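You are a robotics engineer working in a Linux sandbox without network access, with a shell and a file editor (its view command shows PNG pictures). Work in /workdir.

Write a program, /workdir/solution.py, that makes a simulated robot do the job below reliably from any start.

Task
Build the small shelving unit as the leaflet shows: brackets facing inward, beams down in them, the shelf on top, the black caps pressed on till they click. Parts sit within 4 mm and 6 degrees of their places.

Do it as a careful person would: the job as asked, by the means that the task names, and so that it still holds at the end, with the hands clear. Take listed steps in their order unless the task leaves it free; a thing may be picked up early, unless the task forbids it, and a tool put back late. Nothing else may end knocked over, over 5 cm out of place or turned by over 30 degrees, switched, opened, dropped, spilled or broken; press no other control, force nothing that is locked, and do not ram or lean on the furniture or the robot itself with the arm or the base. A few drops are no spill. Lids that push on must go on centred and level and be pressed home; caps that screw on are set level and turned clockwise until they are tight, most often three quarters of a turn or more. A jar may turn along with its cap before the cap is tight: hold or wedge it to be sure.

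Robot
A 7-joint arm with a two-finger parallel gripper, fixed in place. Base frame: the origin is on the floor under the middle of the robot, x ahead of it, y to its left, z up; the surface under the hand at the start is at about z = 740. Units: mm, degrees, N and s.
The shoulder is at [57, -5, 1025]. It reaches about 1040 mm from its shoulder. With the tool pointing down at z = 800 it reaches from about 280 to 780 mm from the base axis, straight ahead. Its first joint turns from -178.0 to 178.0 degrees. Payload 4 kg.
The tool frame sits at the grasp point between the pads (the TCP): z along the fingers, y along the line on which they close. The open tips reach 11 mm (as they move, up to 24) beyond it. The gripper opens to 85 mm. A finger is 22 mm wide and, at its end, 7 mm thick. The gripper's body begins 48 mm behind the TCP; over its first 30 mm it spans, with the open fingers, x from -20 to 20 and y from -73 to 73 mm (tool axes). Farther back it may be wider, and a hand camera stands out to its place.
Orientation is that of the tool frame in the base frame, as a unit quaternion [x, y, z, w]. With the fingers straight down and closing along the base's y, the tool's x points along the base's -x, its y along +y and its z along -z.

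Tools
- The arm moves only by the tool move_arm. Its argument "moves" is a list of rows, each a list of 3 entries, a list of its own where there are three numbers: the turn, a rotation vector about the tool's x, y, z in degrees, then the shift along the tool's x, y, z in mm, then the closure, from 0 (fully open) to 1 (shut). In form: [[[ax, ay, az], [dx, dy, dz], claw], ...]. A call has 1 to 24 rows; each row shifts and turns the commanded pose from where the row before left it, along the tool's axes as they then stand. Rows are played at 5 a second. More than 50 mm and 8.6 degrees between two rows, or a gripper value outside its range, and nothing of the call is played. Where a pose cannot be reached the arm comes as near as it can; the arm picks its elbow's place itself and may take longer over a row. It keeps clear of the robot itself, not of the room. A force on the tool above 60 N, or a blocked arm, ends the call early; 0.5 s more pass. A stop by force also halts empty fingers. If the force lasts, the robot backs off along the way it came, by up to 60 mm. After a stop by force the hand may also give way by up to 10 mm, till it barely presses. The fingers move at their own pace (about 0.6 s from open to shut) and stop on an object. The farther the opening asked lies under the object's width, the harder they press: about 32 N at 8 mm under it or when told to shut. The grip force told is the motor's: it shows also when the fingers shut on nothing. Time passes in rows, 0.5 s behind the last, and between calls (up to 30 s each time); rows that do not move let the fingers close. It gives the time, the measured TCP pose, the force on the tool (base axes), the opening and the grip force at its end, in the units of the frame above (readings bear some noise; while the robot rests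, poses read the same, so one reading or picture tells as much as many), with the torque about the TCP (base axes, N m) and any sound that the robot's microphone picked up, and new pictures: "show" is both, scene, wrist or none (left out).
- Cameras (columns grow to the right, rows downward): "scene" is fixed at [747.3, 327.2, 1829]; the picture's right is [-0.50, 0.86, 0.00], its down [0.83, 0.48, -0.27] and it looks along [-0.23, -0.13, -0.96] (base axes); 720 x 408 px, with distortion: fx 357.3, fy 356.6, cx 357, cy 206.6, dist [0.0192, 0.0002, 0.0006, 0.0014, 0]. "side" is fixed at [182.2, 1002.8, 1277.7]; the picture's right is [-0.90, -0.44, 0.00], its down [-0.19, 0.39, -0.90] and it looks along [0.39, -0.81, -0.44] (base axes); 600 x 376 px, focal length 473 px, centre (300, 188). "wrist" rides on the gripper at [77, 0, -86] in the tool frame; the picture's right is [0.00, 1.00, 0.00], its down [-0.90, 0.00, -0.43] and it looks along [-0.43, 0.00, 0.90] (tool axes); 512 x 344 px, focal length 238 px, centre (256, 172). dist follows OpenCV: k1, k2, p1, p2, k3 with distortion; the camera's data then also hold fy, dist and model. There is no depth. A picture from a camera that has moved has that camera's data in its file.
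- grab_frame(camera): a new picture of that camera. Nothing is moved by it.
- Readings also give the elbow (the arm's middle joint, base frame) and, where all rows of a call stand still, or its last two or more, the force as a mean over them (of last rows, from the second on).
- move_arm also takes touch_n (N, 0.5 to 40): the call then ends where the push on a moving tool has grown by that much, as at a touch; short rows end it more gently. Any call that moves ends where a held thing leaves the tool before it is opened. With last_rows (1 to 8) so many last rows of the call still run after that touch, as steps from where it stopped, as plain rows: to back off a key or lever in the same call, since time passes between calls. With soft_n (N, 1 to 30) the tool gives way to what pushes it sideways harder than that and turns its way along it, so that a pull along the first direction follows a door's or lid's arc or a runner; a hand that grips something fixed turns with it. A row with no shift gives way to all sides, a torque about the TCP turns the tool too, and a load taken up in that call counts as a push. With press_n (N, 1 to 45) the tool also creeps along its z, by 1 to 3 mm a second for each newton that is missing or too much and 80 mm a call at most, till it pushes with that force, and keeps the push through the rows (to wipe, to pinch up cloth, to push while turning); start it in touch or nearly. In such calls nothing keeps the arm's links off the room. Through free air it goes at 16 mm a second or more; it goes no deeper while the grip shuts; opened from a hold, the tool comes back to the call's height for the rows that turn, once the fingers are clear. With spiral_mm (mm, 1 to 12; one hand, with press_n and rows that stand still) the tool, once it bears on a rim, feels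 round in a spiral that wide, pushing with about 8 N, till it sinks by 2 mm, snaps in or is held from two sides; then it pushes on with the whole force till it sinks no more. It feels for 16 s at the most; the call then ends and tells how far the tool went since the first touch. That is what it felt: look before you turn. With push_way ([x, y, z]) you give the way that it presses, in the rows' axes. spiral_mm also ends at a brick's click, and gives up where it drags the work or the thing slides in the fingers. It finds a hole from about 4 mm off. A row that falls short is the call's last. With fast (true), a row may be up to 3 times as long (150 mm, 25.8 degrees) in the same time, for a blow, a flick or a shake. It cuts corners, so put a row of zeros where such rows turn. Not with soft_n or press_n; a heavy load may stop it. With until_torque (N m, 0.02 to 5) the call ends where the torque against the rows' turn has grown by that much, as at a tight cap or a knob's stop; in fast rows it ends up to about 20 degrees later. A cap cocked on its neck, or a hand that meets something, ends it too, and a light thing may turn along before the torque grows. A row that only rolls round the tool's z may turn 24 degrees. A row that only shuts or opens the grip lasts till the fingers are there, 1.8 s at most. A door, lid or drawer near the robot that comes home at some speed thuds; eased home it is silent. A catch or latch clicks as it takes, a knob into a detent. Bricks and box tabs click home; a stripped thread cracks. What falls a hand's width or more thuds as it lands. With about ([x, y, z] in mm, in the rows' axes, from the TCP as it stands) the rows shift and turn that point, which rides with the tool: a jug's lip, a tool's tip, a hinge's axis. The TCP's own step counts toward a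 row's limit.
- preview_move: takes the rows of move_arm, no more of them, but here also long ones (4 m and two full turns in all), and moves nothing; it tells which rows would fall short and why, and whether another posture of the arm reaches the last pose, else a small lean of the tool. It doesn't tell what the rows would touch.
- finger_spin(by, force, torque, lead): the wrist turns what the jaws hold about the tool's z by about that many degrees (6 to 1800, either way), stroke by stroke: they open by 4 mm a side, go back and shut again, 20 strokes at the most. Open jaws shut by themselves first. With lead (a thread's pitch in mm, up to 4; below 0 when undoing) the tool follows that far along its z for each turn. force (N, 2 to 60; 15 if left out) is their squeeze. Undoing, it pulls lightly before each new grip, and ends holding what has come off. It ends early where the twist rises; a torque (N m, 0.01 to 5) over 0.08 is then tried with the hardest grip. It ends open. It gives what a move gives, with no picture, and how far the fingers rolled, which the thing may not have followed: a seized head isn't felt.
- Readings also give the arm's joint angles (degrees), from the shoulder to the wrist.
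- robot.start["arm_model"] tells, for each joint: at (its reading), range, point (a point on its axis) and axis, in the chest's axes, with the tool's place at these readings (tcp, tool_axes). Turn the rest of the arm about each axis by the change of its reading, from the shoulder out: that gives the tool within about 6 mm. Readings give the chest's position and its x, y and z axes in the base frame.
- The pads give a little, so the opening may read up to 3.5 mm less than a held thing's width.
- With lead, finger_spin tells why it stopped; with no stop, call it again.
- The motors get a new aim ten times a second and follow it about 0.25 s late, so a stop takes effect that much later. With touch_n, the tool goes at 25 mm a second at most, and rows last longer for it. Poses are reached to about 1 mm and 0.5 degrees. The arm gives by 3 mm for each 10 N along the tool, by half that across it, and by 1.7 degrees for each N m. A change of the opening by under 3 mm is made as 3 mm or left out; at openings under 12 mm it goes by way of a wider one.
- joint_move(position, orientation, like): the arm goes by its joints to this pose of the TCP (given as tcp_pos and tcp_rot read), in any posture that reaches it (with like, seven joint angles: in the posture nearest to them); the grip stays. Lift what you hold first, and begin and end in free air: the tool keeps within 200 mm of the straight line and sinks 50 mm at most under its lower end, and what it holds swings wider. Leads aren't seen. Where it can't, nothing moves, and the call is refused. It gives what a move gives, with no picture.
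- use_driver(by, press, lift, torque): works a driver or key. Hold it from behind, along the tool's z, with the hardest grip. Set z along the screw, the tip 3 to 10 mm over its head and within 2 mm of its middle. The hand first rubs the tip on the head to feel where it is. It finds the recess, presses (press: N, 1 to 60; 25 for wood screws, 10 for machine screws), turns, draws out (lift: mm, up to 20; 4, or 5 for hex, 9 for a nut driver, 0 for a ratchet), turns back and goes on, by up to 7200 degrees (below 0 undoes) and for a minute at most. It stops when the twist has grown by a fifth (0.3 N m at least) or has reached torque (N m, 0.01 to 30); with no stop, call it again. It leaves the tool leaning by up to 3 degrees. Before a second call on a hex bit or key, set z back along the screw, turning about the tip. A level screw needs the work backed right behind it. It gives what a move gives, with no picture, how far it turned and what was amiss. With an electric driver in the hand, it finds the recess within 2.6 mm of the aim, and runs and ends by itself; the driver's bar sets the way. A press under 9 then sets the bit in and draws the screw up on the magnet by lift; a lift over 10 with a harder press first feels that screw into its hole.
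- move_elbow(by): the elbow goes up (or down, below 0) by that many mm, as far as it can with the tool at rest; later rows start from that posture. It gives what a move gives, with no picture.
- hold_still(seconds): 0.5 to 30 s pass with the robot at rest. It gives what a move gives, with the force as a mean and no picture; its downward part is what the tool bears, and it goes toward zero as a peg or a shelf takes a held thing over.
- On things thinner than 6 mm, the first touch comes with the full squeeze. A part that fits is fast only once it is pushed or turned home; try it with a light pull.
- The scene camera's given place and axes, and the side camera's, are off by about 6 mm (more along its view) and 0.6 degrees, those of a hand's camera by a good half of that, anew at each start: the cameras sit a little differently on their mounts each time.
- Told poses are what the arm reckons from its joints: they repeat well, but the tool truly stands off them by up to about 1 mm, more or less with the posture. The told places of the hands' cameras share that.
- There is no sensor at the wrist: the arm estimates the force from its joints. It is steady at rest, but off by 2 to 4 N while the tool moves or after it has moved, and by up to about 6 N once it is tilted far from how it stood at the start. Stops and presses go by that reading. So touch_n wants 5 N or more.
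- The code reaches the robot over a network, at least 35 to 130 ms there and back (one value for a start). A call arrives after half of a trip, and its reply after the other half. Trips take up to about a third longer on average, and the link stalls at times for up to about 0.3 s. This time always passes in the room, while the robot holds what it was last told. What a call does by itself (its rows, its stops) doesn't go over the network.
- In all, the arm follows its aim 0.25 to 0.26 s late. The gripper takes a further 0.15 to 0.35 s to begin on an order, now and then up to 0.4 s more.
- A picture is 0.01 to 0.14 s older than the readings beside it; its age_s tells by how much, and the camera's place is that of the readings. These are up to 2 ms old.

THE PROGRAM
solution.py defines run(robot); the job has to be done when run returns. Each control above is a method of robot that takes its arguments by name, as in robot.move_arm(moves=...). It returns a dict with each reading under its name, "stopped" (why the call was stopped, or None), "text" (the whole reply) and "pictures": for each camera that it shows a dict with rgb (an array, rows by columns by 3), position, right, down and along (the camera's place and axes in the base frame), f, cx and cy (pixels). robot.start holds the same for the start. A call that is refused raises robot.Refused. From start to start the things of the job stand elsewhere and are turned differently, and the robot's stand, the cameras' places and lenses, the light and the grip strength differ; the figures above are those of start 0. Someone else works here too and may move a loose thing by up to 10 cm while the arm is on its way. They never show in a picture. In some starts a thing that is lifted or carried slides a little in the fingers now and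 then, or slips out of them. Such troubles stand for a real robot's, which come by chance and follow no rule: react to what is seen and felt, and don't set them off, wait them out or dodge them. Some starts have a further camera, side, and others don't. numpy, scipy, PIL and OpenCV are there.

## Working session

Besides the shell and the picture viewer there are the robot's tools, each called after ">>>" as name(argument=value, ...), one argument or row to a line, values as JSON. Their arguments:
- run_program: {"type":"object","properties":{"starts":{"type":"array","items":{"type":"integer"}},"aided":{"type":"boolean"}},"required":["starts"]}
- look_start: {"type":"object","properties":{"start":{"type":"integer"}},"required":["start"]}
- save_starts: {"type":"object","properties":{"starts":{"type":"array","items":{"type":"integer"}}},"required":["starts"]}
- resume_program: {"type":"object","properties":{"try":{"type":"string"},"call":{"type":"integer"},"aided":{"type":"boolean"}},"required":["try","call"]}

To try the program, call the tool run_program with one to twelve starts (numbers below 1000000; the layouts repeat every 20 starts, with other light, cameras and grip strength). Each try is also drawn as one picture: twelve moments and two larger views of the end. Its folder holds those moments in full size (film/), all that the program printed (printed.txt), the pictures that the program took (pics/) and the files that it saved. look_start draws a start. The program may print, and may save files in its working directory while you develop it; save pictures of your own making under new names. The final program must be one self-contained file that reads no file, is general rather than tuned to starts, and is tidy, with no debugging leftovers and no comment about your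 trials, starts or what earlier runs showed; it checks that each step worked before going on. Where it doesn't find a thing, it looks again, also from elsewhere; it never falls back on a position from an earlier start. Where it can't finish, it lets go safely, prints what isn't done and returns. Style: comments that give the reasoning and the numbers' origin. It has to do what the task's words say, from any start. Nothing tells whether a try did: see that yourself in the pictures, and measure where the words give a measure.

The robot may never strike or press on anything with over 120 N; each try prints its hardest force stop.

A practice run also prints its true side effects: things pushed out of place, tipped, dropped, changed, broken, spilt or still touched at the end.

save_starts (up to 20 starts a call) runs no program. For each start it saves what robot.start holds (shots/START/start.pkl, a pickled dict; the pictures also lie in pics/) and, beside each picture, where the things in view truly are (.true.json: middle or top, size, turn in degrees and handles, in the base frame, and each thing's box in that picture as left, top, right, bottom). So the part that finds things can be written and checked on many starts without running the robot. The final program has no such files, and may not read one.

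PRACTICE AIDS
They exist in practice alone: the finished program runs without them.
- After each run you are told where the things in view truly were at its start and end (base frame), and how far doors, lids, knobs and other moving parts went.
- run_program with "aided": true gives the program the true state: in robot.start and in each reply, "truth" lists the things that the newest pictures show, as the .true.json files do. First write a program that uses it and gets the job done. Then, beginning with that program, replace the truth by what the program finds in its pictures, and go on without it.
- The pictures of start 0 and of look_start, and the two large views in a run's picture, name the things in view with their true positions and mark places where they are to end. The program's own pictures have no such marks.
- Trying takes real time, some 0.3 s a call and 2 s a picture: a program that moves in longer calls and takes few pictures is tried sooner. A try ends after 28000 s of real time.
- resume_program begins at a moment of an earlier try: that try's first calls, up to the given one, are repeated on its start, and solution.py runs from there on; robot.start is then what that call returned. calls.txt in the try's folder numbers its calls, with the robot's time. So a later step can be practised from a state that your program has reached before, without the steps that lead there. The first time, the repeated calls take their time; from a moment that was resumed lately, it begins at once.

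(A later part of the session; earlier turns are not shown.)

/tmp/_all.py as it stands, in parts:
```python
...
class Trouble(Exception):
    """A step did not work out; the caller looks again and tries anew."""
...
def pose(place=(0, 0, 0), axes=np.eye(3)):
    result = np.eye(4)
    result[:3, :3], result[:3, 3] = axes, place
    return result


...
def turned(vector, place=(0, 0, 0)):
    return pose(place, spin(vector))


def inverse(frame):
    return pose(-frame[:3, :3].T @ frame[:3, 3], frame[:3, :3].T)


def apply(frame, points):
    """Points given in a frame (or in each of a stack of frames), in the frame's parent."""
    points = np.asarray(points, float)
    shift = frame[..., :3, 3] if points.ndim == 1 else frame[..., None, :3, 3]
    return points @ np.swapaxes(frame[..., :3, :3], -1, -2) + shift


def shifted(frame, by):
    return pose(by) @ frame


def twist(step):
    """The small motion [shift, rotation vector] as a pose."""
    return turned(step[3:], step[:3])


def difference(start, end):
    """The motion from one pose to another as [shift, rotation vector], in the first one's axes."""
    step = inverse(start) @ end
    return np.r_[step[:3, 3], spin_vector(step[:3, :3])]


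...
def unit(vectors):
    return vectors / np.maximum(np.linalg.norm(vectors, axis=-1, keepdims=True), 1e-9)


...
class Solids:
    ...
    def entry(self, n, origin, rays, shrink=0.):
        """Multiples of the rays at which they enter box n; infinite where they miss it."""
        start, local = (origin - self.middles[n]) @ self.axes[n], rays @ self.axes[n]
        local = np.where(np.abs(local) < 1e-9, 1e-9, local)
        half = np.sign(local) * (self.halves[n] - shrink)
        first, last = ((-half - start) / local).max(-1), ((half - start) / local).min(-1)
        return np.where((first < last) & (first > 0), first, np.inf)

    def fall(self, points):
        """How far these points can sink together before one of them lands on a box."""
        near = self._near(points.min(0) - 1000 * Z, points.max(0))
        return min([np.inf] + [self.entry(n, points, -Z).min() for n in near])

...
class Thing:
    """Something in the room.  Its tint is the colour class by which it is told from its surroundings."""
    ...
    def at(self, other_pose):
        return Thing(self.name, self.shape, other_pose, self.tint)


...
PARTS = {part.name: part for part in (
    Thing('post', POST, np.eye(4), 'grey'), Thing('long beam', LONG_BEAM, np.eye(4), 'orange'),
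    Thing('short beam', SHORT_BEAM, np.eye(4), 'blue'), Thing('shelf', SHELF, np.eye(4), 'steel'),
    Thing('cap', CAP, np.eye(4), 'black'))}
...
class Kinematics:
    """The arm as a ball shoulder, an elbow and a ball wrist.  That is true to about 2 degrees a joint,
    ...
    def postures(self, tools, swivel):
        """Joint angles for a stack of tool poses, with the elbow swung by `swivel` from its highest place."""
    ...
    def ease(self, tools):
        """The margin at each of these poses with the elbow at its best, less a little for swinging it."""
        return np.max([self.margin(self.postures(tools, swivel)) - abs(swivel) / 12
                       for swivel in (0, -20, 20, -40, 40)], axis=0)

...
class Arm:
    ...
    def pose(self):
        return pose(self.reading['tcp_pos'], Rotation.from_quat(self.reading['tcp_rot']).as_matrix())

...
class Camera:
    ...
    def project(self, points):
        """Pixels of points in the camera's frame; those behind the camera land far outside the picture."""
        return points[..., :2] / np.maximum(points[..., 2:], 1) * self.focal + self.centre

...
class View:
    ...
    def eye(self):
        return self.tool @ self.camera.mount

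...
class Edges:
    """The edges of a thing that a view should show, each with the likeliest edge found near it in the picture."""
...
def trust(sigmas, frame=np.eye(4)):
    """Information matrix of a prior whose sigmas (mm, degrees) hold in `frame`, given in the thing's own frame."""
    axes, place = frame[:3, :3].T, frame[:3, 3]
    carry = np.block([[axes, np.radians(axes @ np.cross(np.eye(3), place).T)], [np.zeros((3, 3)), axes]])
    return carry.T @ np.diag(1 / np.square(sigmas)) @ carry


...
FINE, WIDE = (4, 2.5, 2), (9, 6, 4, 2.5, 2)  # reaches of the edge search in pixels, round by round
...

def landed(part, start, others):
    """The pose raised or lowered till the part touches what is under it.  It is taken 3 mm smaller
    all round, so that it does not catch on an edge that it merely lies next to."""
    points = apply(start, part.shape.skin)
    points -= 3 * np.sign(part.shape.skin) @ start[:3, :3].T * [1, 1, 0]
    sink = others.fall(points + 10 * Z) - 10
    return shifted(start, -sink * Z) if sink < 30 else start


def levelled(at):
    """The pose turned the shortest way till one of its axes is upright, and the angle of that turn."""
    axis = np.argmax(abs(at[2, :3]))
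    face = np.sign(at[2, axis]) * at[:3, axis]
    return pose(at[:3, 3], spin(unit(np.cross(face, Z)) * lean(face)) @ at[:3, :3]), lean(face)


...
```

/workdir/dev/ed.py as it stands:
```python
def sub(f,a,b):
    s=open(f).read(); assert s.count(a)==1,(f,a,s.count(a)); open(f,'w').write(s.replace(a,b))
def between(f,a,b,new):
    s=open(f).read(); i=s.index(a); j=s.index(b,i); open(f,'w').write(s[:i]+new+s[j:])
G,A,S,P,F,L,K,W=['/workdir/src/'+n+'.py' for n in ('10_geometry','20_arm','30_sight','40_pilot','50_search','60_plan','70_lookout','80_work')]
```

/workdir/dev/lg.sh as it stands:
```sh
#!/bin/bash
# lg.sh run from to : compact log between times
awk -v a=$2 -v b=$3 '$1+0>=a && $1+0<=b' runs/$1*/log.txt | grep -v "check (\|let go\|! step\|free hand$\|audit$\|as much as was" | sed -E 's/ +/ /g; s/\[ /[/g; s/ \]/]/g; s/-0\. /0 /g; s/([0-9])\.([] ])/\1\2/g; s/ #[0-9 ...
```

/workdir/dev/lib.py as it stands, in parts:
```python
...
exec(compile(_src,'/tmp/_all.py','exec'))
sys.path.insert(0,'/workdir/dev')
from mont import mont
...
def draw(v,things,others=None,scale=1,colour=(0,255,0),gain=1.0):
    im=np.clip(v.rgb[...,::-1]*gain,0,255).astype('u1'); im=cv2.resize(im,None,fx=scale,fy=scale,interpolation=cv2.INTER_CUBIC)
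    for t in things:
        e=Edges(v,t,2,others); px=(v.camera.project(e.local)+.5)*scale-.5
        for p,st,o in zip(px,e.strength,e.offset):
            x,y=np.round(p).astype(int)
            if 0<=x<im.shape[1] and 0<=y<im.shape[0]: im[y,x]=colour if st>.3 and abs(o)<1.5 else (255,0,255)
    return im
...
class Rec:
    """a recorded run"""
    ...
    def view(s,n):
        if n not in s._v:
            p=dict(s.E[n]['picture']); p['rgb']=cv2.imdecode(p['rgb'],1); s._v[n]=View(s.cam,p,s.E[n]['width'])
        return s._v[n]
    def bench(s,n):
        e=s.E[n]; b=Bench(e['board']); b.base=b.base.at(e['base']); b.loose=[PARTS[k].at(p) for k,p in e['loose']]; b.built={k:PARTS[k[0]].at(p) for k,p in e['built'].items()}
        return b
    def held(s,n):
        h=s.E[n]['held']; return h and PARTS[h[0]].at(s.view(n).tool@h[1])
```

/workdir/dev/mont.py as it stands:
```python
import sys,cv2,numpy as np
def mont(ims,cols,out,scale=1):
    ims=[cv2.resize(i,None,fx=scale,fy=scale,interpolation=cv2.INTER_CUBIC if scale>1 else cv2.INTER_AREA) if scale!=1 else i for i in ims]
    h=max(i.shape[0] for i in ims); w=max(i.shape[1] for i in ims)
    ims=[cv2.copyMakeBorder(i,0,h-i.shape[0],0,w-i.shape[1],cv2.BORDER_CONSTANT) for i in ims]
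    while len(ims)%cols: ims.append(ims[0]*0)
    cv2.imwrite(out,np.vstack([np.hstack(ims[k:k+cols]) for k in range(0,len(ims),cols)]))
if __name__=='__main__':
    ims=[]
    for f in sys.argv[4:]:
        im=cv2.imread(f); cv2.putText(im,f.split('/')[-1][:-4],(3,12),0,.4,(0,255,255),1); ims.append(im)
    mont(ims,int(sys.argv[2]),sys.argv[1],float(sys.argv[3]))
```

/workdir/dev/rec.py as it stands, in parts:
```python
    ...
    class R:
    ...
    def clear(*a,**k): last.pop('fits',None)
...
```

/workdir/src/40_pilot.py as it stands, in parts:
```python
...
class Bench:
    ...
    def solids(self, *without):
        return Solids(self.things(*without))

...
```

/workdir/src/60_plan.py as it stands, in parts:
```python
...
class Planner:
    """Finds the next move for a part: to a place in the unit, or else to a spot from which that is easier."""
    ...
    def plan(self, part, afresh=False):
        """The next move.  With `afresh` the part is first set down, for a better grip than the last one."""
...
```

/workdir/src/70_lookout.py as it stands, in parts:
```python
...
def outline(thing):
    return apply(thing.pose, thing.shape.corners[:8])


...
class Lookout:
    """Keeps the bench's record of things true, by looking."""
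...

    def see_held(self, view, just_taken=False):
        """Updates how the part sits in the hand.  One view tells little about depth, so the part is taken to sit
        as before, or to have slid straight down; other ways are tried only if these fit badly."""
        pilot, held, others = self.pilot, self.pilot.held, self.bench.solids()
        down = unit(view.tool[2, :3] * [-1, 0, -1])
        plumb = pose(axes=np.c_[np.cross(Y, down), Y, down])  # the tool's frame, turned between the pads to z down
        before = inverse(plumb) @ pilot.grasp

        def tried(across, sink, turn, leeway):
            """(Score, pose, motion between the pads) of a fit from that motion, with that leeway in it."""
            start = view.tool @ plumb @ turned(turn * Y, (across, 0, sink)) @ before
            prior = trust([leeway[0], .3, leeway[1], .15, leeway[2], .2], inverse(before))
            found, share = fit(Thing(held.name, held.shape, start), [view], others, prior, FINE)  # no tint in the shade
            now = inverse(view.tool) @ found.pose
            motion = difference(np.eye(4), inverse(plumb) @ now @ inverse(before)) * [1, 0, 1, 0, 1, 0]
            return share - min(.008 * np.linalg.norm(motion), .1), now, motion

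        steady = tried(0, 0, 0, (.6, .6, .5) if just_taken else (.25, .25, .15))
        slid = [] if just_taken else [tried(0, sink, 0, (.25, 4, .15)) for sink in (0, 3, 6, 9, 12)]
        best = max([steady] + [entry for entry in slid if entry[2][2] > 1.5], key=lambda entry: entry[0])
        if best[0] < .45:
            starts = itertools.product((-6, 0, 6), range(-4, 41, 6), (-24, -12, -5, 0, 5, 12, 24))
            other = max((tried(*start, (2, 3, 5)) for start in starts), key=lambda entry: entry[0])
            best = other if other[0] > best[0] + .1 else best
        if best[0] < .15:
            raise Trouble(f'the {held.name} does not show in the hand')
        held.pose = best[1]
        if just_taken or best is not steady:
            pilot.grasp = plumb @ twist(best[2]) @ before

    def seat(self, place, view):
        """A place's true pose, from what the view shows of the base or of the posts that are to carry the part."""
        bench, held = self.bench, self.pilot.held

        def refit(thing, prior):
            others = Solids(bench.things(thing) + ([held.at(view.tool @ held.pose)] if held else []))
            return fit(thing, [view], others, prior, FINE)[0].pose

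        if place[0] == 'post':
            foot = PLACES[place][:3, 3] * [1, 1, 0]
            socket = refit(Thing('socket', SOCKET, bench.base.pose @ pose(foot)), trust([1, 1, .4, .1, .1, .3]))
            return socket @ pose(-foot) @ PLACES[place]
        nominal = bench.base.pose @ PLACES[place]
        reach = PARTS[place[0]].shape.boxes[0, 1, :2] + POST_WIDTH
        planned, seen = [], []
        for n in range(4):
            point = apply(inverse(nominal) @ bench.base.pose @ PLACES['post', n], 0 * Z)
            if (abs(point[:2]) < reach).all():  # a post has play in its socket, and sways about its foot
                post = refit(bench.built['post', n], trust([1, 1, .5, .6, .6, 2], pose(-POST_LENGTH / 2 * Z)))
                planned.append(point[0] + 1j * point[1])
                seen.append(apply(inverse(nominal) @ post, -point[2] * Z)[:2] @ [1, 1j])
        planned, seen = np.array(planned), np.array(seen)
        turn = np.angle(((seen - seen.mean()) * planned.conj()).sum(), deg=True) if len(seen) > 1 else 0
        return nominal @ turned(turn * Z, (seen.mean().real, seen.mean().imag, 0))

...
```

```bash
cd /workdir; dev/lg.sh 015_start32 540 600; echo; dev/lg.sh 015_start32 830 900; echo;  dev/lg.sh 015_start30 330 460
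```

```text
 550.8 v73 inspect long beam 0.74 [24 -274.8 11] x[0 -1 0] z[0 0 1] | err [-1.1 0.4 0.7] tilt 0 yaw -90.0
 550.8 v73 plan ('long beam', 0) lean 0>0 c2.4 open+22/22 grip [0 0 16] 
 561.8 v74 confirm [0.1 0.2 0 0 0 -0] last view [119 149] | err [-0.9 0.2 0.7] tilt 0 yaw -90.0
 567.9 v75 held 0.81 moved [0 -0.5 0 0 0 -0.1] w 12.0 | err [0.2 -1.1 0.7] tilt 0 yaw -90.0
 571.3 v76 held 0.82 moved [0 -0.1 0 0 0 -0] w 12.0 | err [-0.8 -1.3 0.8] tilt 0 yaw -90.0
 575.4 v77 held 0.91 moved [0 -0.1 0 0 0 -0] w 12.0 | err [-0.3 -1 0.8] tilt 0 yaw -90.0
 575.4 v77 seat [0.76 0] [-0.5 0.3 0 -0] part [-0.9 -1 76.1]
 577.3 v78 held 0.88 moved [0 0 0 0 0 -0] w 12.0 | err [-0.5 -1.4 0.8] tilt 0 yaw -90.0
 577.3 v78 seat [0.57 0.62] [-0.5 0 0 0] part [-0.2 0.4 76.1]
 586.6 v79 held 0.31/0.63 moved [0 0.5 10 0 0 0.2] w 12.0 | err [-0.2 -1.2 -9.5] tilt 0 yaw -90.0
 586.6 v79 height -10.2
 586.6 v79 height -10.2

 833.9 v113 inspect short beam 0.66 [-153.2 -300.1 8.5] x[0.52 0.85 0.11] z[-0.24 0.02 0.97] | err [-1.1 0.4 1.3] tilt 13 yaw -121.0
 833.9 v113 plan ('short beam', 1) lean 13>0 c1.4 open+22/22 grip [0 0 16] 
 846.3 v114 confirm [0 0 0 -0.2 0 -0] last view [75 111] | err [-1.1 0.4 1.3] tilt 13 yaw -121.0
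 852.4 v115 held 0.39/0.73* moved [-4.7 -0.4 14.6 0 -14.2 -0] w 12.0 | err [5.9 6.6 -12.2] tilt 14 yaw -121.0
 856.2 v116 held 0.64 moved [0 0.1 0 0 0 -0] w 12.0 | err [5.5 6.9 -12.2] tilt 14 yaw -121.0
 866.2 v117 held 0.45 moved [0 0.1 0 0 0 0.1] w 12.0 | err [3.3 0.2 -14.8] tilt 13 yaw -180.0
 866.2 v117 seat [0.49 0.68] [-0.1 -0.2 0 -0] part [0.1 0.4 75.4]
 874.9 v118 held 0.30/0.62* moved [-5.7 0.2 -0.4 0 25 -0.1] w 12.0 | err [-4.6 1.1 -13.1] tilt 19 yaw -180.0
 874.9 v118 height -4.1
 874.9 v118 height -4.1
 883.0 v119 held 0.44/0.67* moved [4.5 -0.1 -7 0 -13 0.1] w 12.0 | err [2.3 1.2 -5.3] tilt 6 yaw -180.0
 885.6 v120 held 0.72 moved [0 -0.1 0 0 0 0] w 12.0 | err [1.7 1.4 -5.8] tilt 7 yaw -180.0

 335.7 v45 held 0.79 moved [0.1 -0.2 0 0 0.1 -0] w 18.0 | err [-0.6 0.1 0.6] tilt 0 yaw -90.0
 338.9 v46 held 0.80 moved [0 0 0 0 0 -0] w 18.0 | err [-0.6 -0.8 0.8] tilt 0 yaw -90.0
 342.9 v47 held 0.68 moved [0 0.1 0 0 0 0] w 18.0 | err [-0.3 -0.7 1.2] tilt 1 yaw 0.0
 342.9 v47 seat [0.67] [0.2 -0.4 0 -0] part [-1.2 -0.6 45.6]
 344.7 v48 held 0.72 moved [0 0 0 0 0 -0] w 18.0 | err [-0.4 -0.9 1.1] tilt 0 yaw 0.0
 344.7 v48 seat [0.69] [-0.1 -0.4 0 -0] part [0.1 0.2 46.4]
 349.4 v49 held 0.56 moved [0 0 0 0 0 0] w 18.0 | err [-0.7 -1.3 0.6] tilt 0 yaw 0.0
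 349.4 v49 height -0.0
 354.1 v50 == long beam 
 361.4 v52 inspect long beam 0.66 [64.4 -329.4 11] x[0.02 1 -0] z[0 0 1] | err [0.7 -0.6 0.6] tilt 0 yaw -91.0
 361.4 v52 plan ('long beam', 0) lean 0>0 c2.8 open+14/22 grip [0 0 16] 
 365.5 v53 confirm [0 0.1 0 0 0 -0] last view [97 143] | err [0.6 -0.5 0.6] tilt 0 yaw -91.0
 371.4 v54 held 0.29/0.78* moved [-6 0 37.7 0 -24.5 0] w 12.1 | err [-0.4 11.2 -35.9] tilt 0 yaw -91.0
 375.0 v55 held 0.18* moved [0 0 0 0 0 -0] w 12.1 | err [-1 11.5 -35.8] tilt 0 yaw -91.0
 379.8 v56 held 0.23* moved [0 -0.1 0 0 0 -0] w 12.1 | err [-1.1 -4.3 -37.4] tilt 24 yaw -90.0
 379.8 v56 seat [0.36 0.58] [0.1 -0.2 0 0.2] part [-1.3 1.5 76]
 382.1 v57 held 0.29* moved [0 0 0 0 0 -0] w 12.1 | err [-0.5 -5.1 -37.5] tilt 25 yaw -90.0
 382.1 v57 seat [0.24 0.43] [0 -0.1 0 0.2] part [0 -0.3 75.9]
 391.1 v58 held 0.20/0.41* moved [-3.8 0 -7.6 0 25.3 -0.1] w 12.1 | err [-0.1 -19.9 -22.4] tilt 22 yaw -90.0
 391.1 v58 height 12.8
 391.1 v58 height 12.8
 400.6 v59 held 0.46 moved [0 -0.1 0 0 0 0] w 12.1 | err [-8.5 0 -27.1] tilt 3 yaw 180.0
 402.5 v60 held 0.45 moved [0 0 0 0 0 0] w 12.1 | err [-8.6 0.3 -26.8] tilt 3 yaw -180.0
 442.0 v64 == long beam 
 454.4 v66 inspect long beam 0.79 [151.1 -388.4 -3] x[0 -1 0] z[-1 0 -0] | err [0.5 -0.5 0.6] tilt 90 yaw -90.0
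 454.4 v66 ! plan no grip on the long beam can be reached
```

```bash
cd /workdir; cat > dev/v2.py <<'EOF'
from lib import *
# v2.py run n ... : raw | held drawn as it was BEFORE this view's see_held (recorded at picture time)
ims=[]
for a in sys.argv[1:]:
    run,ns=a.split(':'); R=Rec(run)
    for n in map(int,ns.split(',')):
        v=R.view(n); b=R.bench(n); h=R.held(n)
        T=[Thing(h.name,h.shape,h.pose)] if h else b.loose
        im=draw(v,T,b.solids(),1); cv2.putText(im,f'{run[-2:]} v{n}',(3,12),0,.4,(0,255,255)); ims.append(im)
mont(ims,min(3,len(ims)),'v/a.png')
EOF
cd dev; python3 v2.py 015_start30:53,54 015_start32:77,78,114,117; mv v/a.png ../v/a.png 2>/dev/null; ls -la ../v/a.png
```

```text
-rw-r--r-- 1 agent agent 779207 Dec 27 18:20 ../v/a.png
```

```bash
cd /workdir; python3 dev/v2.py 015_start30:53,54 015_start32:77,78,114,117; ls -la v/a.png; cat dev/mont.py
```

```text
-rw-r--r-- 1 agent agent 1481376 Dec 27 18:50 v/a.png
import sys,cv2,numpy as np
def mont(ims,cols,out,scale=1):
    ims=[cv2.resize(i,None,fx=scale,fy=scale,interpolation=cv2.INTER_CUBIC if scale>1 else cv2.INTER_AREA) if scale!=1 else i for i in ims]
    h=max(i.shape[0] for i in ims); w=max(i.shape[1] for i in ims)
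    ims=[cv2.copyMakeBorder(i,0,h-i.shape[0],0,w-i.shape[1],cv2.BORDER_CONSTANT) for i in ims]
    while len(ims)%cols: ims.append(ims[0]*0)
    cv2.imwrite(out,np.vstack([np.hstack(ims[k:k+cols]) for k in range(0,len(ims),cols)]))
if __name__=='__main__':
    ims=[]
    for f in sys.argv[4:]:
        im=cv2.imread(f); cv2.putText(im,f.split('/')[-1][:-4],(3,12),0,.4,(0,255,255),1); ims.append(im)
    mont(ims,int(sys.argv[2]),sys.argv[1],float(sys.argv[3]))
```

View /workdir/v/a.png

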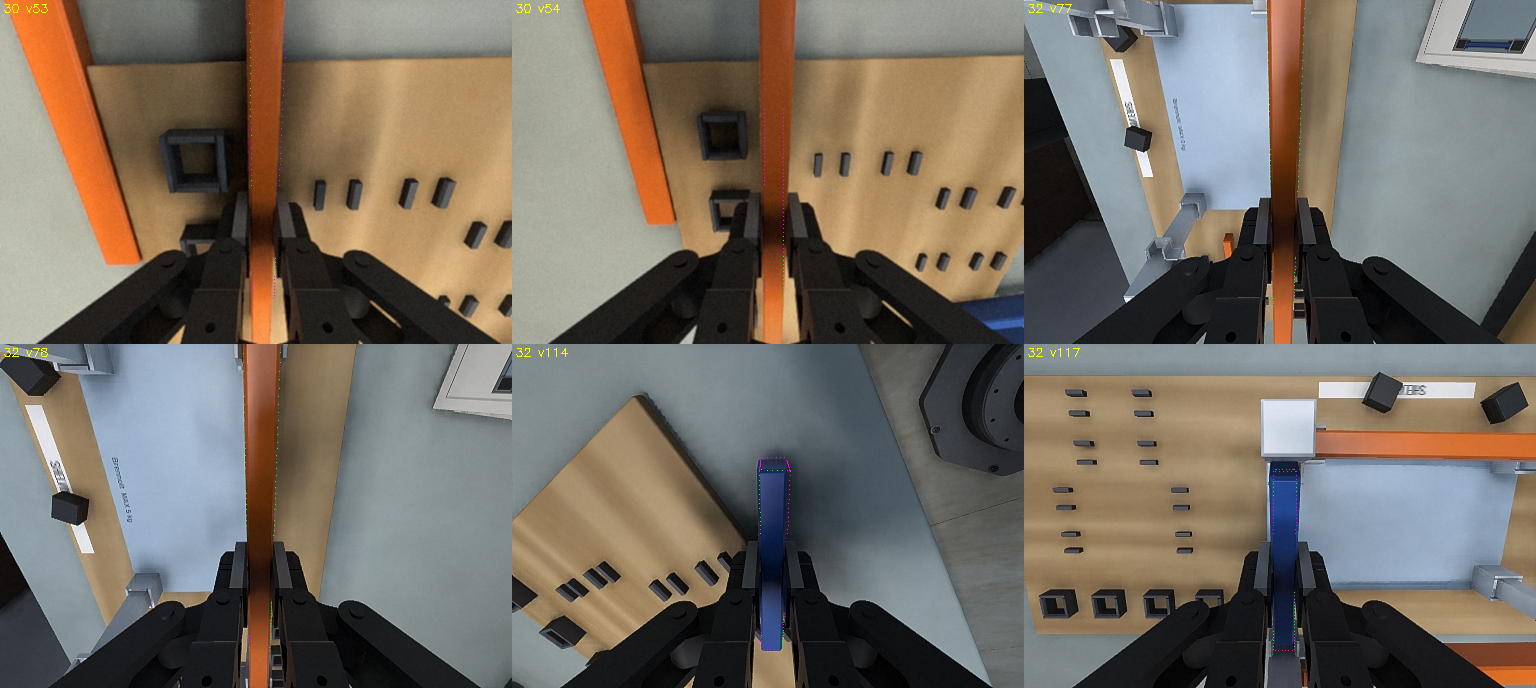

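```bash
cd /workdir; cat > dev/z1.py <<'EOF'
from lib import *
ims=[]
for run,n in (('015_start30',53),('015_start32',78),('015_start32',114)):
    R=Rec(run); v=R.view(n); b=R.bench(n); h=R.held(n); T=Thing(h.name,h.shape,h.pose)
    print(run,n,R.cam.error[:3,3], R.E[n]['held'][1][:3,3])
    raw=cv2.resize(v.rgb[...,::-1],None,fx=5,fy=5,interpolation=cv2.INTER_CUBIC)
    im=draw(v,[T],b.solids(),5)
    im2=raw.copy(); m=(im!=raw).any(2); m=cv2.dilate(m.astype('u1'),np.ones((2,2)))>0; im2[m]=cv2.dilate(im*((im!=raw).any(2))[...,None].astype('u1'),np.ones((2,2)))[m]
    ims.append(im2[300:1100,1130:1480])
    print(np.round(v.rgb[150,238:285].mean(1)).astype(int))
    e=Edges(v,T,4,b.solids()); px=v.camera.project(e.local); k=np.flatnonzero(abs(px[:,1]-150)<4); print(np.c_[px[k],e.offset[k],e.strength[k],e.outline[k]])
mont(ims,3,'v/a.png')
EOF
python3 dev/z1.py
```

```text
015_start30 53 [-3.14  3.01  3.2 ] [ 1.1   0.   16.02]
[11 13 13  9  6  6  6  6  9 25 47 60 60 65 71 75 77 77 72 69 73 74 74 74 75 76 75 72 75 76 75 73 73 76 76 78 78 77 81 78 67 63 64 62 61 62 65]
[[250.72 146.79   3.02   0.95   1.  ]
 [250.78 152.62   3.31   0.95   1.  ]
 [280.4  146.76  -2.59   0.86   1.  ]
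 [280.13 152.59  -2.52   0.88   1.  ]]
015_start32 78 [-1.89  0.65  1.54] [-1.31 -0.58 16.23]
[168 167 167 168 166 166 170 171  51  56  61  53  53  52  52  53  52  49  48  49  47  48  47  47  48  48  47  49  46  45  44  46  44  43  50  64  61  82  78
  79  81  81  80  81  81  81  83]
[[245.57 148.58   0.07   1.     1.  ]
 [274.97 148.54  -0.79   0.92   1.  ]]
015_start32 114 [-1.89  0.65  1.54] [ 0.75  0.   15.42]
[75 75 73 73 71 73 82 61 44 46 70 88 83 80 80 78 75 73 73 70 70 70 68 70 67 67 64 63 63 62 61 60 63 55 33 34 36 33 35 35 35 34 38 37 37 38 39]
[[247.31 150.14  -0.62   0.95   1.  ]
 [276.82 150.2    2.61   0.05   1.  ]]
```

View /workdir/v/a.png

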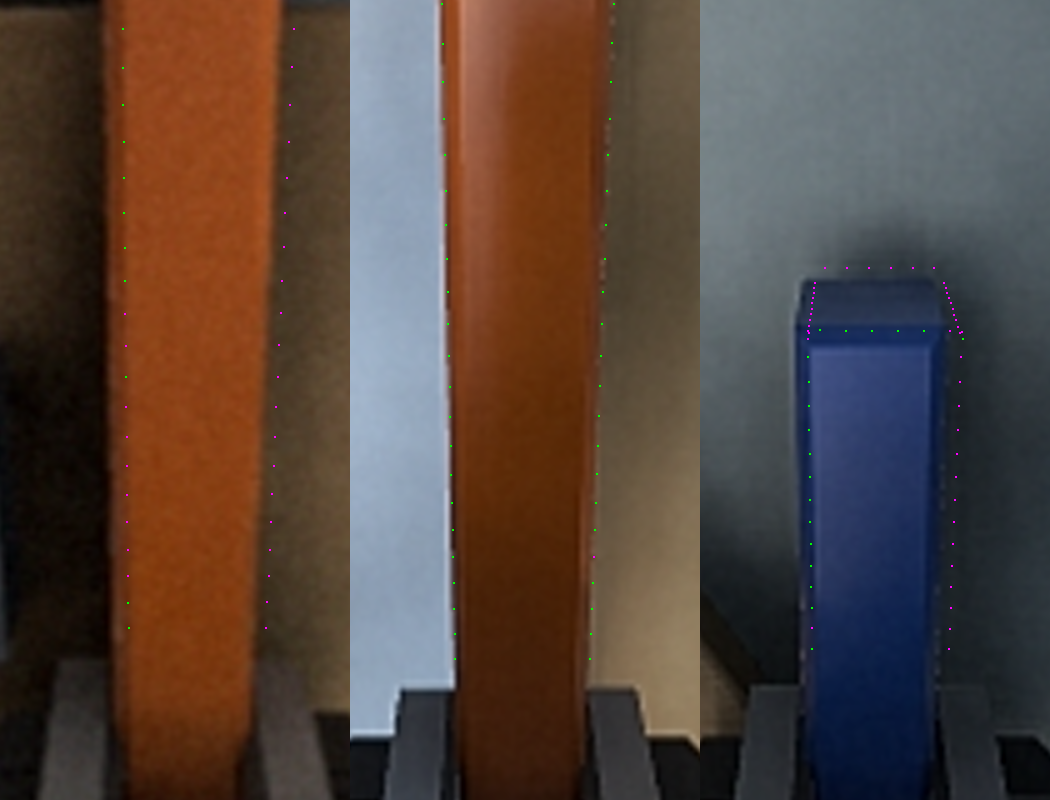

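```bash
cd /workdir; dev/lg.sh 015_start32 1000 1060; echo; dev/lg.sh 015_start32 1690 1775 | cut -c1-200; grep -n "survey" runs/015_start32/log.txt | cut -c1-420 | head -3; echo; dev/lg.sh 015_start23 860 890 | head -12
```

```text
1001.9 v136 confirm [-0.1 0 0 0 0 -0.1] last view [171 187] | err [-1.5 -0.4 0.6] tilt 5 yaw 0.0
1008.5 v137 held 0.90 moved [-0.2 -0.6 -0.1 0.2 0 -0.1] w 6.0 | err [-1.8 -0.3 0.6] tilt 5 yaw 0.0
1011.8 v138 held 0.89 moved [-0.1 0 0 0 0 -0] w 6.0 | err [-1.4 -0.5 1.6] tilt 5 yaw 0.0
1017.0 v139 held 0.86 moved [-0.1 0.1 0 0 0 0] w 6.0 | err [-0.6 -0.2 1] tilt 0 yaw 90.0
1017.0 v139 seat [0.75 0 0.75 0] [-0.1 -0.2 0 -0.1] part [-1.4 -2.1 59.2]
1019.0 v140 held 0.82 moved [0.1 0 0 0 0 0.1] w 6.0 | err [-0.7 -0.8 0.5] tilt 0 yaw 90.0
1019.0 v140 seat [0.76 0 0.72 0] [-0.2 -0.2 0 -0.1] part [-0.5 0.3 58.8]
1029.0 v141 held 0.83 moved [0.1 0 -0.1 0 0 0.1] w 6.0 | err [-0.9 -0.4 1.2] tilt 0 yaw 90.0
1029.0 v141 height 0.2
1034.1 v142 == cap 
1054.6 v144 hollow side 1 (up 1.0): 0.022
1054.6 v144 hollow side 1 (up 1.0): 0.004
1054.6 v144 inspect cap 0.90 [-122.1 -16.6 8] x[0.92 -0.38 0] z[0 0 1] | err [-1.2 0 0.7] tilt 0 yaw -113.0
1054.6 v144 plan ('cap', 0) lean 0>0 c1.4 open+22/22 grip [0 0 18] 

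1692.5 v223 held 0.77 moved [0 0 0 0 0 0] w 24.7 | err [-1.4 -0.4 0.5] tilt 0 yaw 0.0
1692.5 v223 seat [0.82] [-0.4 -0.1 0 0] part [-0.3 -1.6 27.8]
1694.7 v224 held 0.78 moved [0 0 0 0 0 0] w 24.7 | err [-1 -0.6 0.3] tilt 0 yaw 0.0
1694.7 v224 seat [0.83] [-0.4 -0.2 0 0] part [0.1 0.3 28.6]
1698.6 v225 held 0.77 moved [0 0 0 0 0 0] w 24.7 | err [-0.8 -0.8 0.5] tilt 0 yaw 0.0
1698.6 v225 height 0.9
1698.6 v225 press from z 935.8
1702.0 v225 robot: snap w 24.7
1703.6 v225 pressed 1 z 934.4
1708.3 v226 == cap 
1729.6 v228 hollow side 1 (up 1.0): 0.021
1729.6 v228 hollow side 1 (up 1.0): 0.004
1729.6 v228 inspect cap 0.87 [-122 -16.7 8] x[-0.92 0.39 -0] z[0 0 1] | err [-1 -0.1 0.7] tilt 0 yaw -113.0
1729.6 v228 plan ('cap', 3) lean 0>0 c2.3 open+22/22 grip [0 0 18] 
1765.7 v232 == cap 
1774.4 v234 hollow side 1 (up 1.0): 0.016
1774.4 v234 hollow side 1 (up 1.0): 0.005
1774.4 v234 inspect cap 0.87 [-122.1 -16.5 8] x[0.38 0.92 -0] z[0 0 1] | err [-1.2 0.1 0.7] tilt 0 yaw -113.0
1774.4 v234 plan ('cap', 3) lean 0>0 c2.3 open+22/22 grip [0 0 18] 
2:  74.5 #46 v15 survey [('post', 95, -190, 80), ('post', 95, -246, 80), ('post', 95, -302, 80), ('post', 95, -358, 80), ('shelf', -22, 252, 11), ('long ', 25, -275, 11), ('long ', -22, -275, 11), ('short', -153, -301, 9), ('short', -69, -275, 11), ('cap', -7, 414, 4), ('cap', -105, 359, 8), ('cap', -113, 99, 8), ('cap', -122, -17, 8)] missing {}
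330:1460.8 #768 v190 survey [('cap', -122, -17, 8), ('cap', -28, 289, 12)] missing {}
350:1600.4 #835 v209 survey [('cap', -122, -17, 8), ('cap', -30, 290, 13)] missing {}

 866.8 v120 held 0.37/0.76* moved [4.9 0 -4 0 3.4 -0] w 11.9 | err [9.6 -0.5 1] tilt 3 yaw 0.0
 869.0 v121 held 0.69 moved [0 0 0 0 0 0] w 11.9 | err [10.1 0.3 1.3] tilt 1 yaw 0.0
 886.4 v123 inspect short beam 0.70 [-124.7 -450.7 2] x[1 0.01 -0] z[0 0 1] | err [-0.3 -0.1 0.5] tilt 0 yaw 0.0
 886.4 v123 plan ('short beam', 1) lean 0>0 c1.3 open+22/22 grip [0 0 16] 
 889.5 v123 ! free_hand no free way
 889.5 v123 ! free_hand no free way
 889.5 v123 ! free_hand no free way
 889.5 v123 ! free_hand no free way
 889.5 v123 ! free_hand no free way
 889.5 v123 ! free_hand no free way
 889.5 v123 ! free_hand no free way
 889.5 v123 ! free_hand no free way
```

```bash
cd /workdir; ls runs/015_start23; sed -n '484,490p' runs/015_start23/calls.txt | cut -c1-400; head -1 runs/015_start23/log.txt; cat > dev/z2.py <<'EOF'
from lib import *
R=Rec('015_start23'); n=len(R.E)-1; v=R.view(n); b=R.bench(n); K=Kinematics(R.start)
print(v.tool, K.postures(v.tool[None],0), K.limits)
for t in b.loose: print(t.name,t.pose[:3,3])
pl=Planner(b,K); part=[t for t in b.loose if t.name=='short beam'][-1]; m=pl.plan(part); tool=part.pose@m.grip; print(tool)
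for s in (0,-20,20,-40,40): print(K.postures(np.array([tool@pose(-55*Z)]),s))
print(K.ease(tool[None]))
EOF
python3 dev/z2.py
```

```text
calls.txt
data.pkl
film
film.png
log.txt
pics
printed.txt
solution.py
484 885.4 s move_arm
485 886.4 s move_arm
486 886.4 s grab_frame
487 889.5 s move_arm
  44.1 #27 v9 base [513.   59.  749.6] 0.17 cam [ 2.22 -1.22  4.94 -0.03 -0.01 -0.21]
[[  -0.84    0.24   -0.48  459.91]
 [   0.21    0.97    0.12 -408.86]
 [   0.5     0.     -0.87  810.83]
 [   0.      0.      0.      1.  ]] [[ -39.11   72.89    0.     29.93   12.51  104.49 -154.84]] [[-175.  175.]
 [ -30.  126.]
 [-175.  175.]
 [   8.  145.]
 [-175.  175.]
 [-117.  117.]
 [-175.  175.]]
shelf [563.43 329.24 763.62]
cap [573.74 488.18 748.64]
cap [460.16 410.85 757.62]
cap [404.27 222.1  757.59]
cap [397.67 329.02 757.66]
short beam [ 399.16 -391.61  753.59]
[[   1.      0.      0.    399.14]
 [   0.     -1.      0.   -391.62]
 [   0.     -0.     -1.    769.58]
 [   0.      0.      0.      1.  ]]
[[-49.17  41.66   0.    89.08  -0.13  49.23  49.4 ]]
[[-65.98  44.6  -28.47  89.08  24.77  52.66  29.4 ]]
[[-32.35  44.6   28.47  89.08 -25.    52.72  69.38]]
[[-78.    52.33 -52.62  89.08  45.4   61.84  13.97]]
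[[-20.33  52.33  52.62  89.08 -45.57  61.95  84.76]]
[45.05]
```

```bash
cd /workdir; cat > /tmp/e1.py <<'EOF'
import sys; sys.path.insert(0,'/workdir/dev')
from ed import *
between(K,"    def see_held(self","    def seat(self",'''    def see_held(self, view, just_taken=False):
        """Updates how the part sits in the hand.  One view tells little about depth, so the part is taken to sit
        as before, or to have slid straight down; other ways are tried only if these fit badly."""
        pilot, held, others = self.pilot, self.pilot.held, self.bench.solids()
        down = unit(view.tool[2, :3] * [-1, 0, -1])
        plumb = pose(axes=np.c_[np.cross(Y, down), Y, down])  # the tool's frame, turned between the pads to z down
        before = inverse(plumb) @ pilot.grasp
        room = headroom(held, view.tool @ pilot.grasp, others)

        def tried(shift, turn, leeway):
            """(Score, pose, motion between the pads) of a fit from that motion, with that leeway in it."""
            start = view.tool @ plumb @ turned(turn * Y, shift) @ before
            prior = trust([*leeway[:3], .15, leeway[3], .2], inverse(before))
            found, share = fit(Thing(held.name, held.shape, start), [view], others, prior, FINE)  # no tint in the shade
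            now = inverse(view.tool) @ found.pose
            motion = difference(np.eye(4), inverse(plumb) @ now @ inverse(before)) * [1, 1, 1, 0, 1, 0]
            sunk = (view.tool @ (pilot.grasp - now))[2, 3] > room + 2.5
            return 0 if sunk else share - min(.008 * np.linalg.norm(motion), .1), now, motion

        def best(entries):
            return max(entries, key=lambda entry: entry[0])

        if just_taken:  # as the camera sees it, the middle between the pads is up to a mm to one side
            found = best([tried(side * Y, 0, (.6, .4, .6, .5)) for side in (0, -.6, .6, -1.2, 1.2)])
            steady = None
        else:
            steady = best([tried(side * Y, 0, (.25, .3, .25, .15)) for side in (0, -.5, .5)])
            slid = [tried(sink * Z, 0, (.25, .3, 4, .15)) for sink in (0, 3, 6, 9, 12)]
            found = best([steady] + [entry for entry in slid if entry[2][2] > 1.5])
            if found[0] < .45:
                starts = itertools.product((-6, 0, 6), range(-4, 41, 6), (-24, -12, -5, 0, 5, 12, 24))
                other = best([tried((across, 0, sink), turn, (2, .3, 3, 5)) for across, sink, turn in starts])
                found = other if other[0] > found[0] + .15 else found
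            if found[0] < .15:
                raise Trouble(f'the {held.name} does not show in the hand')
        held.pose = found[1]
        pilot.grasp = plumb @ twist(found[2] * (np.eye(6)[1] if found is steady else 1)) @ before

''')
between(F,"def landed(","def levelled",'''def headroom(part, at, others):
    """How far the part can sink from this pose; below 0 if it has sunk into something, by up to 10 mm.
    It is taken 3 mm smaller all round, so that it does not catch on an edge that it merely lies next to."""
    points = apply(at, part.shape.skin) - 3 * np.sign(part.shape.skin) @ at[:3, :3].T * [1, 1, 0]
    return others.fall(points + 10 * Z) - 10


def landed(part, start, others):
    """The pose raised or lowered till the part touches what is under it, if that is near."""
    sink = headroom(part, start, others)
    return shifted(start, -sink * Z) if sink < 30 else start


''')
sub(K,"room = headroom(held, view.tool @ pilot.grasp, others)","room = max(headroom(held, view.tool @ pilot.grasp, others), 0)")
EOF
python3 /tmp/e1.py; cat > dev/h1.py <<'EOF'
from lib import *
import types
# replay see_held over recorded runs
def terr(e,name,T):
    tr=[t for t in e['truth'] or [] if t['name'].endswith(name) and t['name']!='shelving base']
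    if not tr: return None
    sh=PARTS[name].shape.corners; c=apply(T,(sh.min(0)+sh.max(0))/2)
    t=min(tr,key=lambda t:np.linalg.norm(c-t['centre'])); return c-t['centre']
_fit=fit; SC=[]
def fit(*a,**k):
    r=_fit(*a,**k); SC.append(r[1]); return r
for run in sys.argv[1:]:
    R=Rec(run); pil=types.SimpleNamespace(held=None,grasp=None,bench=None); out=[]; prev=None; worst=[]
    for n,e in enumerate(R.E):
        if not e['held']: prev=None; continue
        first=prev is None; prev=n
        if first: pil.held=PARTS[e['held'][0]].at(e['held'][1]); pil.grasp=e['held'][1]
        pil.bench=R.bench(n); lk=Lookout(None,pil); v=R.view(n); SC.clear()
        try: lk.see_held(v,just_taken=first)
        except Trouble as t: print(run,n,t); continue
        er=terr(e,pil.held.name,v.tool@pil.held.pose)
        if er is not None:
            worst.append(np.linalg.norm(er))
            if np.linalg.norm(er)>2.6 or len(SC)>20: print(run[-2:],n,pil.held.name,'first'*first,'steady %.2f best %.2f'%(max(SC[:3]),max(SC)),'*'*(len(SC)>20),er.round(1))
    print(run,len(worst),np.percentile(worst,[50,90,100]))
EOF
(python3 dev/h1.py 015_start30 015_start23 014_start27 > /tmp/a.txt &  python3 dev/h1.py 015_start32 015_start29 014_start20 > /tmp/b.txt; wait); cat /tmp/a.txt /tmp/b.txt
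```

```text
Traceback (most recent call last):
  File "/workdir/dev/h1.py", line 24, in <module>
    if np.linalg.norm(er)>2.6 or len(SC)>20: print(run[-2:],n,pil.held.name,'first'*first,'steady %.2f best %.2f'%(max(SC[:3]),max(SC)),'*'*(len(SC)>20),er.round(1))
                                                                                                                   ~~~^^^^^^^^
ValueError: max() iterable argument is empty
Traceback (most recent call last):
  File "/workdir/dev/h1.py", line 24, in <module>
    if np.linalg.norm(er)>2.6 or len(SC)>20: print(run[-2:],n,pil.held.name,'first'*first,'steady %.2f best %.2f'%(max(SC[:3]),max(SC)),'*'*(len(SC)>20),er.round(1))
                                                                                                                   ~~~^^^^^^^^
ValueError: max() iterable argument is empty
```

```bash
cd /workdir; sed -i 's/^for run in sys.argv\[1:\]:/import lib; lib.fit=fit\nfor run in sys.argv[1:]:/' dev/h1.py
(python3 dev/h1.py 015_start30 015_start23 014_start27 > /tmp/a.txt &  python3 dev/h1.py 015_start32 015_start29 014_start20 > /tmp/b.txt; wait); cat /tmp/a.txt /tmp/b.txt
```

```text
30 57 long beam  steady 0.90 best 0.92  [ 0.9 -1.4 -2.9]
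30 58 long beam  steady 0.91 best 0.93  [ 0.1 -0.7 -3.6]
30 59 long beam  steady 0.93 best 0.93  [-0.  -0.4 -3.3]
015_start30 33 [1.41 1.91 3.65]
23 60 long beam  steady 0.95 best 0.97  [ 0.2 -2.2 -1.5]
23 118 short beam  steady 0.30 best 0.52  [ 0.4 -2.2 -2.4]
015_start23 41 [1.23 2.06 3.3 ]
27 47 long beam  steady 0.76 best 0.84  [-0.2  0.2 -3. ]
27 48 long beam  steady 0.83 best 0.83  [ 0.1  0.1 -2.8]
27 49 long beam  steady 0.79 best 0.82  [-0.4 -0.8 -4.9]
014_start27 43 [1.33 1.83 4.94]
32 118 short beam  steady 0.65 best 0.82  [-1.7  0.4 -2. ]
32 153 cap  steady 0.39 best 0.84  [-2.6  0.4  1.3]
32 169 cap first steady 0.80 best 0.80  [-2.1 -1.4  0.7]
32 171 cap  steady 0.81 best 0.81  [-2.5 -0.2  0.7]
015_start32 87 [1.46 2.28 2.93]
015_start29 24 [1.13 1.76 2.21]
20 19 post  steady 0.79 best 0.83  [-1.2  0.6  2.5]
014_start20 55 the long beam does not show in the hand
20 56 long beam  steady 0.02 best 0.41 * [ -1.2 -19.1  25.3]
014_start20 57 the long beam does not show in the hand
014_start20 58 the long beam does not show in the hand
014_start20 59 the long beam does not show in the hand
014_start20 60 the long beam does not show in the hand
014_start20 61 the long beam does not show in the hand
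014_start20 62 the long beam does not show in the hand
014_start20 63 the long beam does not show in the hand
014_start20 64 the long beam does not show in the hand
014_start20 65 the long beam does not show in the hand
014_start20 66 the long beam does not show in the hand
014_start20 67 the long beam does not show in the hand
014_start20 68 the long beam does not show in the hand
014_start20 69 the long beam does not show in the hand
014_start20 70 the long beam does not show in the hand
014_start20 71 the long beam does not show in the hand
014_start20 19 [ 1.26  2.5  31.71]
```

```bash
cd /workdir; python3 dev/v2.py 014_start20:53,54,55,56; python3 - <<'EOF'
import sys; sys.path.insert(0,'/workdir/dev')
from lib import *
R=Rec('014_start20')
for n in (53,54,55,56):
    e=R.E[n]; print(n,e['width'],e['caller'][-3:],[(t['centre'],t['tilt'],t['yaw']) for t in e['truth'] if 'long' in t['name']], R.view(n).tool[:3,3])
EOF
```

```text
53 34.0 ['handle', 'take', 'picture'] [([398.0, -339.0, 840.0], 90, -90.0), ([491.0, -165.0, 760.0], 0, -90.0)] [ 438.48 -337.08  912.35]
54 11.9 ['handle', 'take', 'picture'] [([398.0, -339.0, 840.0], 90, -16.0), ([491.0, -165.0, 760.0], 0, -90.0)] [ 412.01 -337.95  865.53]
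55 11.9 ['set_down', '_line_up', 'picture'] [([428.0, -369.0, 769.0], 9, 180.0), ([491.0, -165.0, 760.0], 0, -90.0)] [ 371.87 -369.15  786.28]
56 12.5 ['set_down', '_line_up', 'picture'] [([400.0, -362.0, 835.0], 66, -94.0), ([491.0, -165.0, 760.0], 0, -90.0)] [ 398.47 -355.68  889.39]
```

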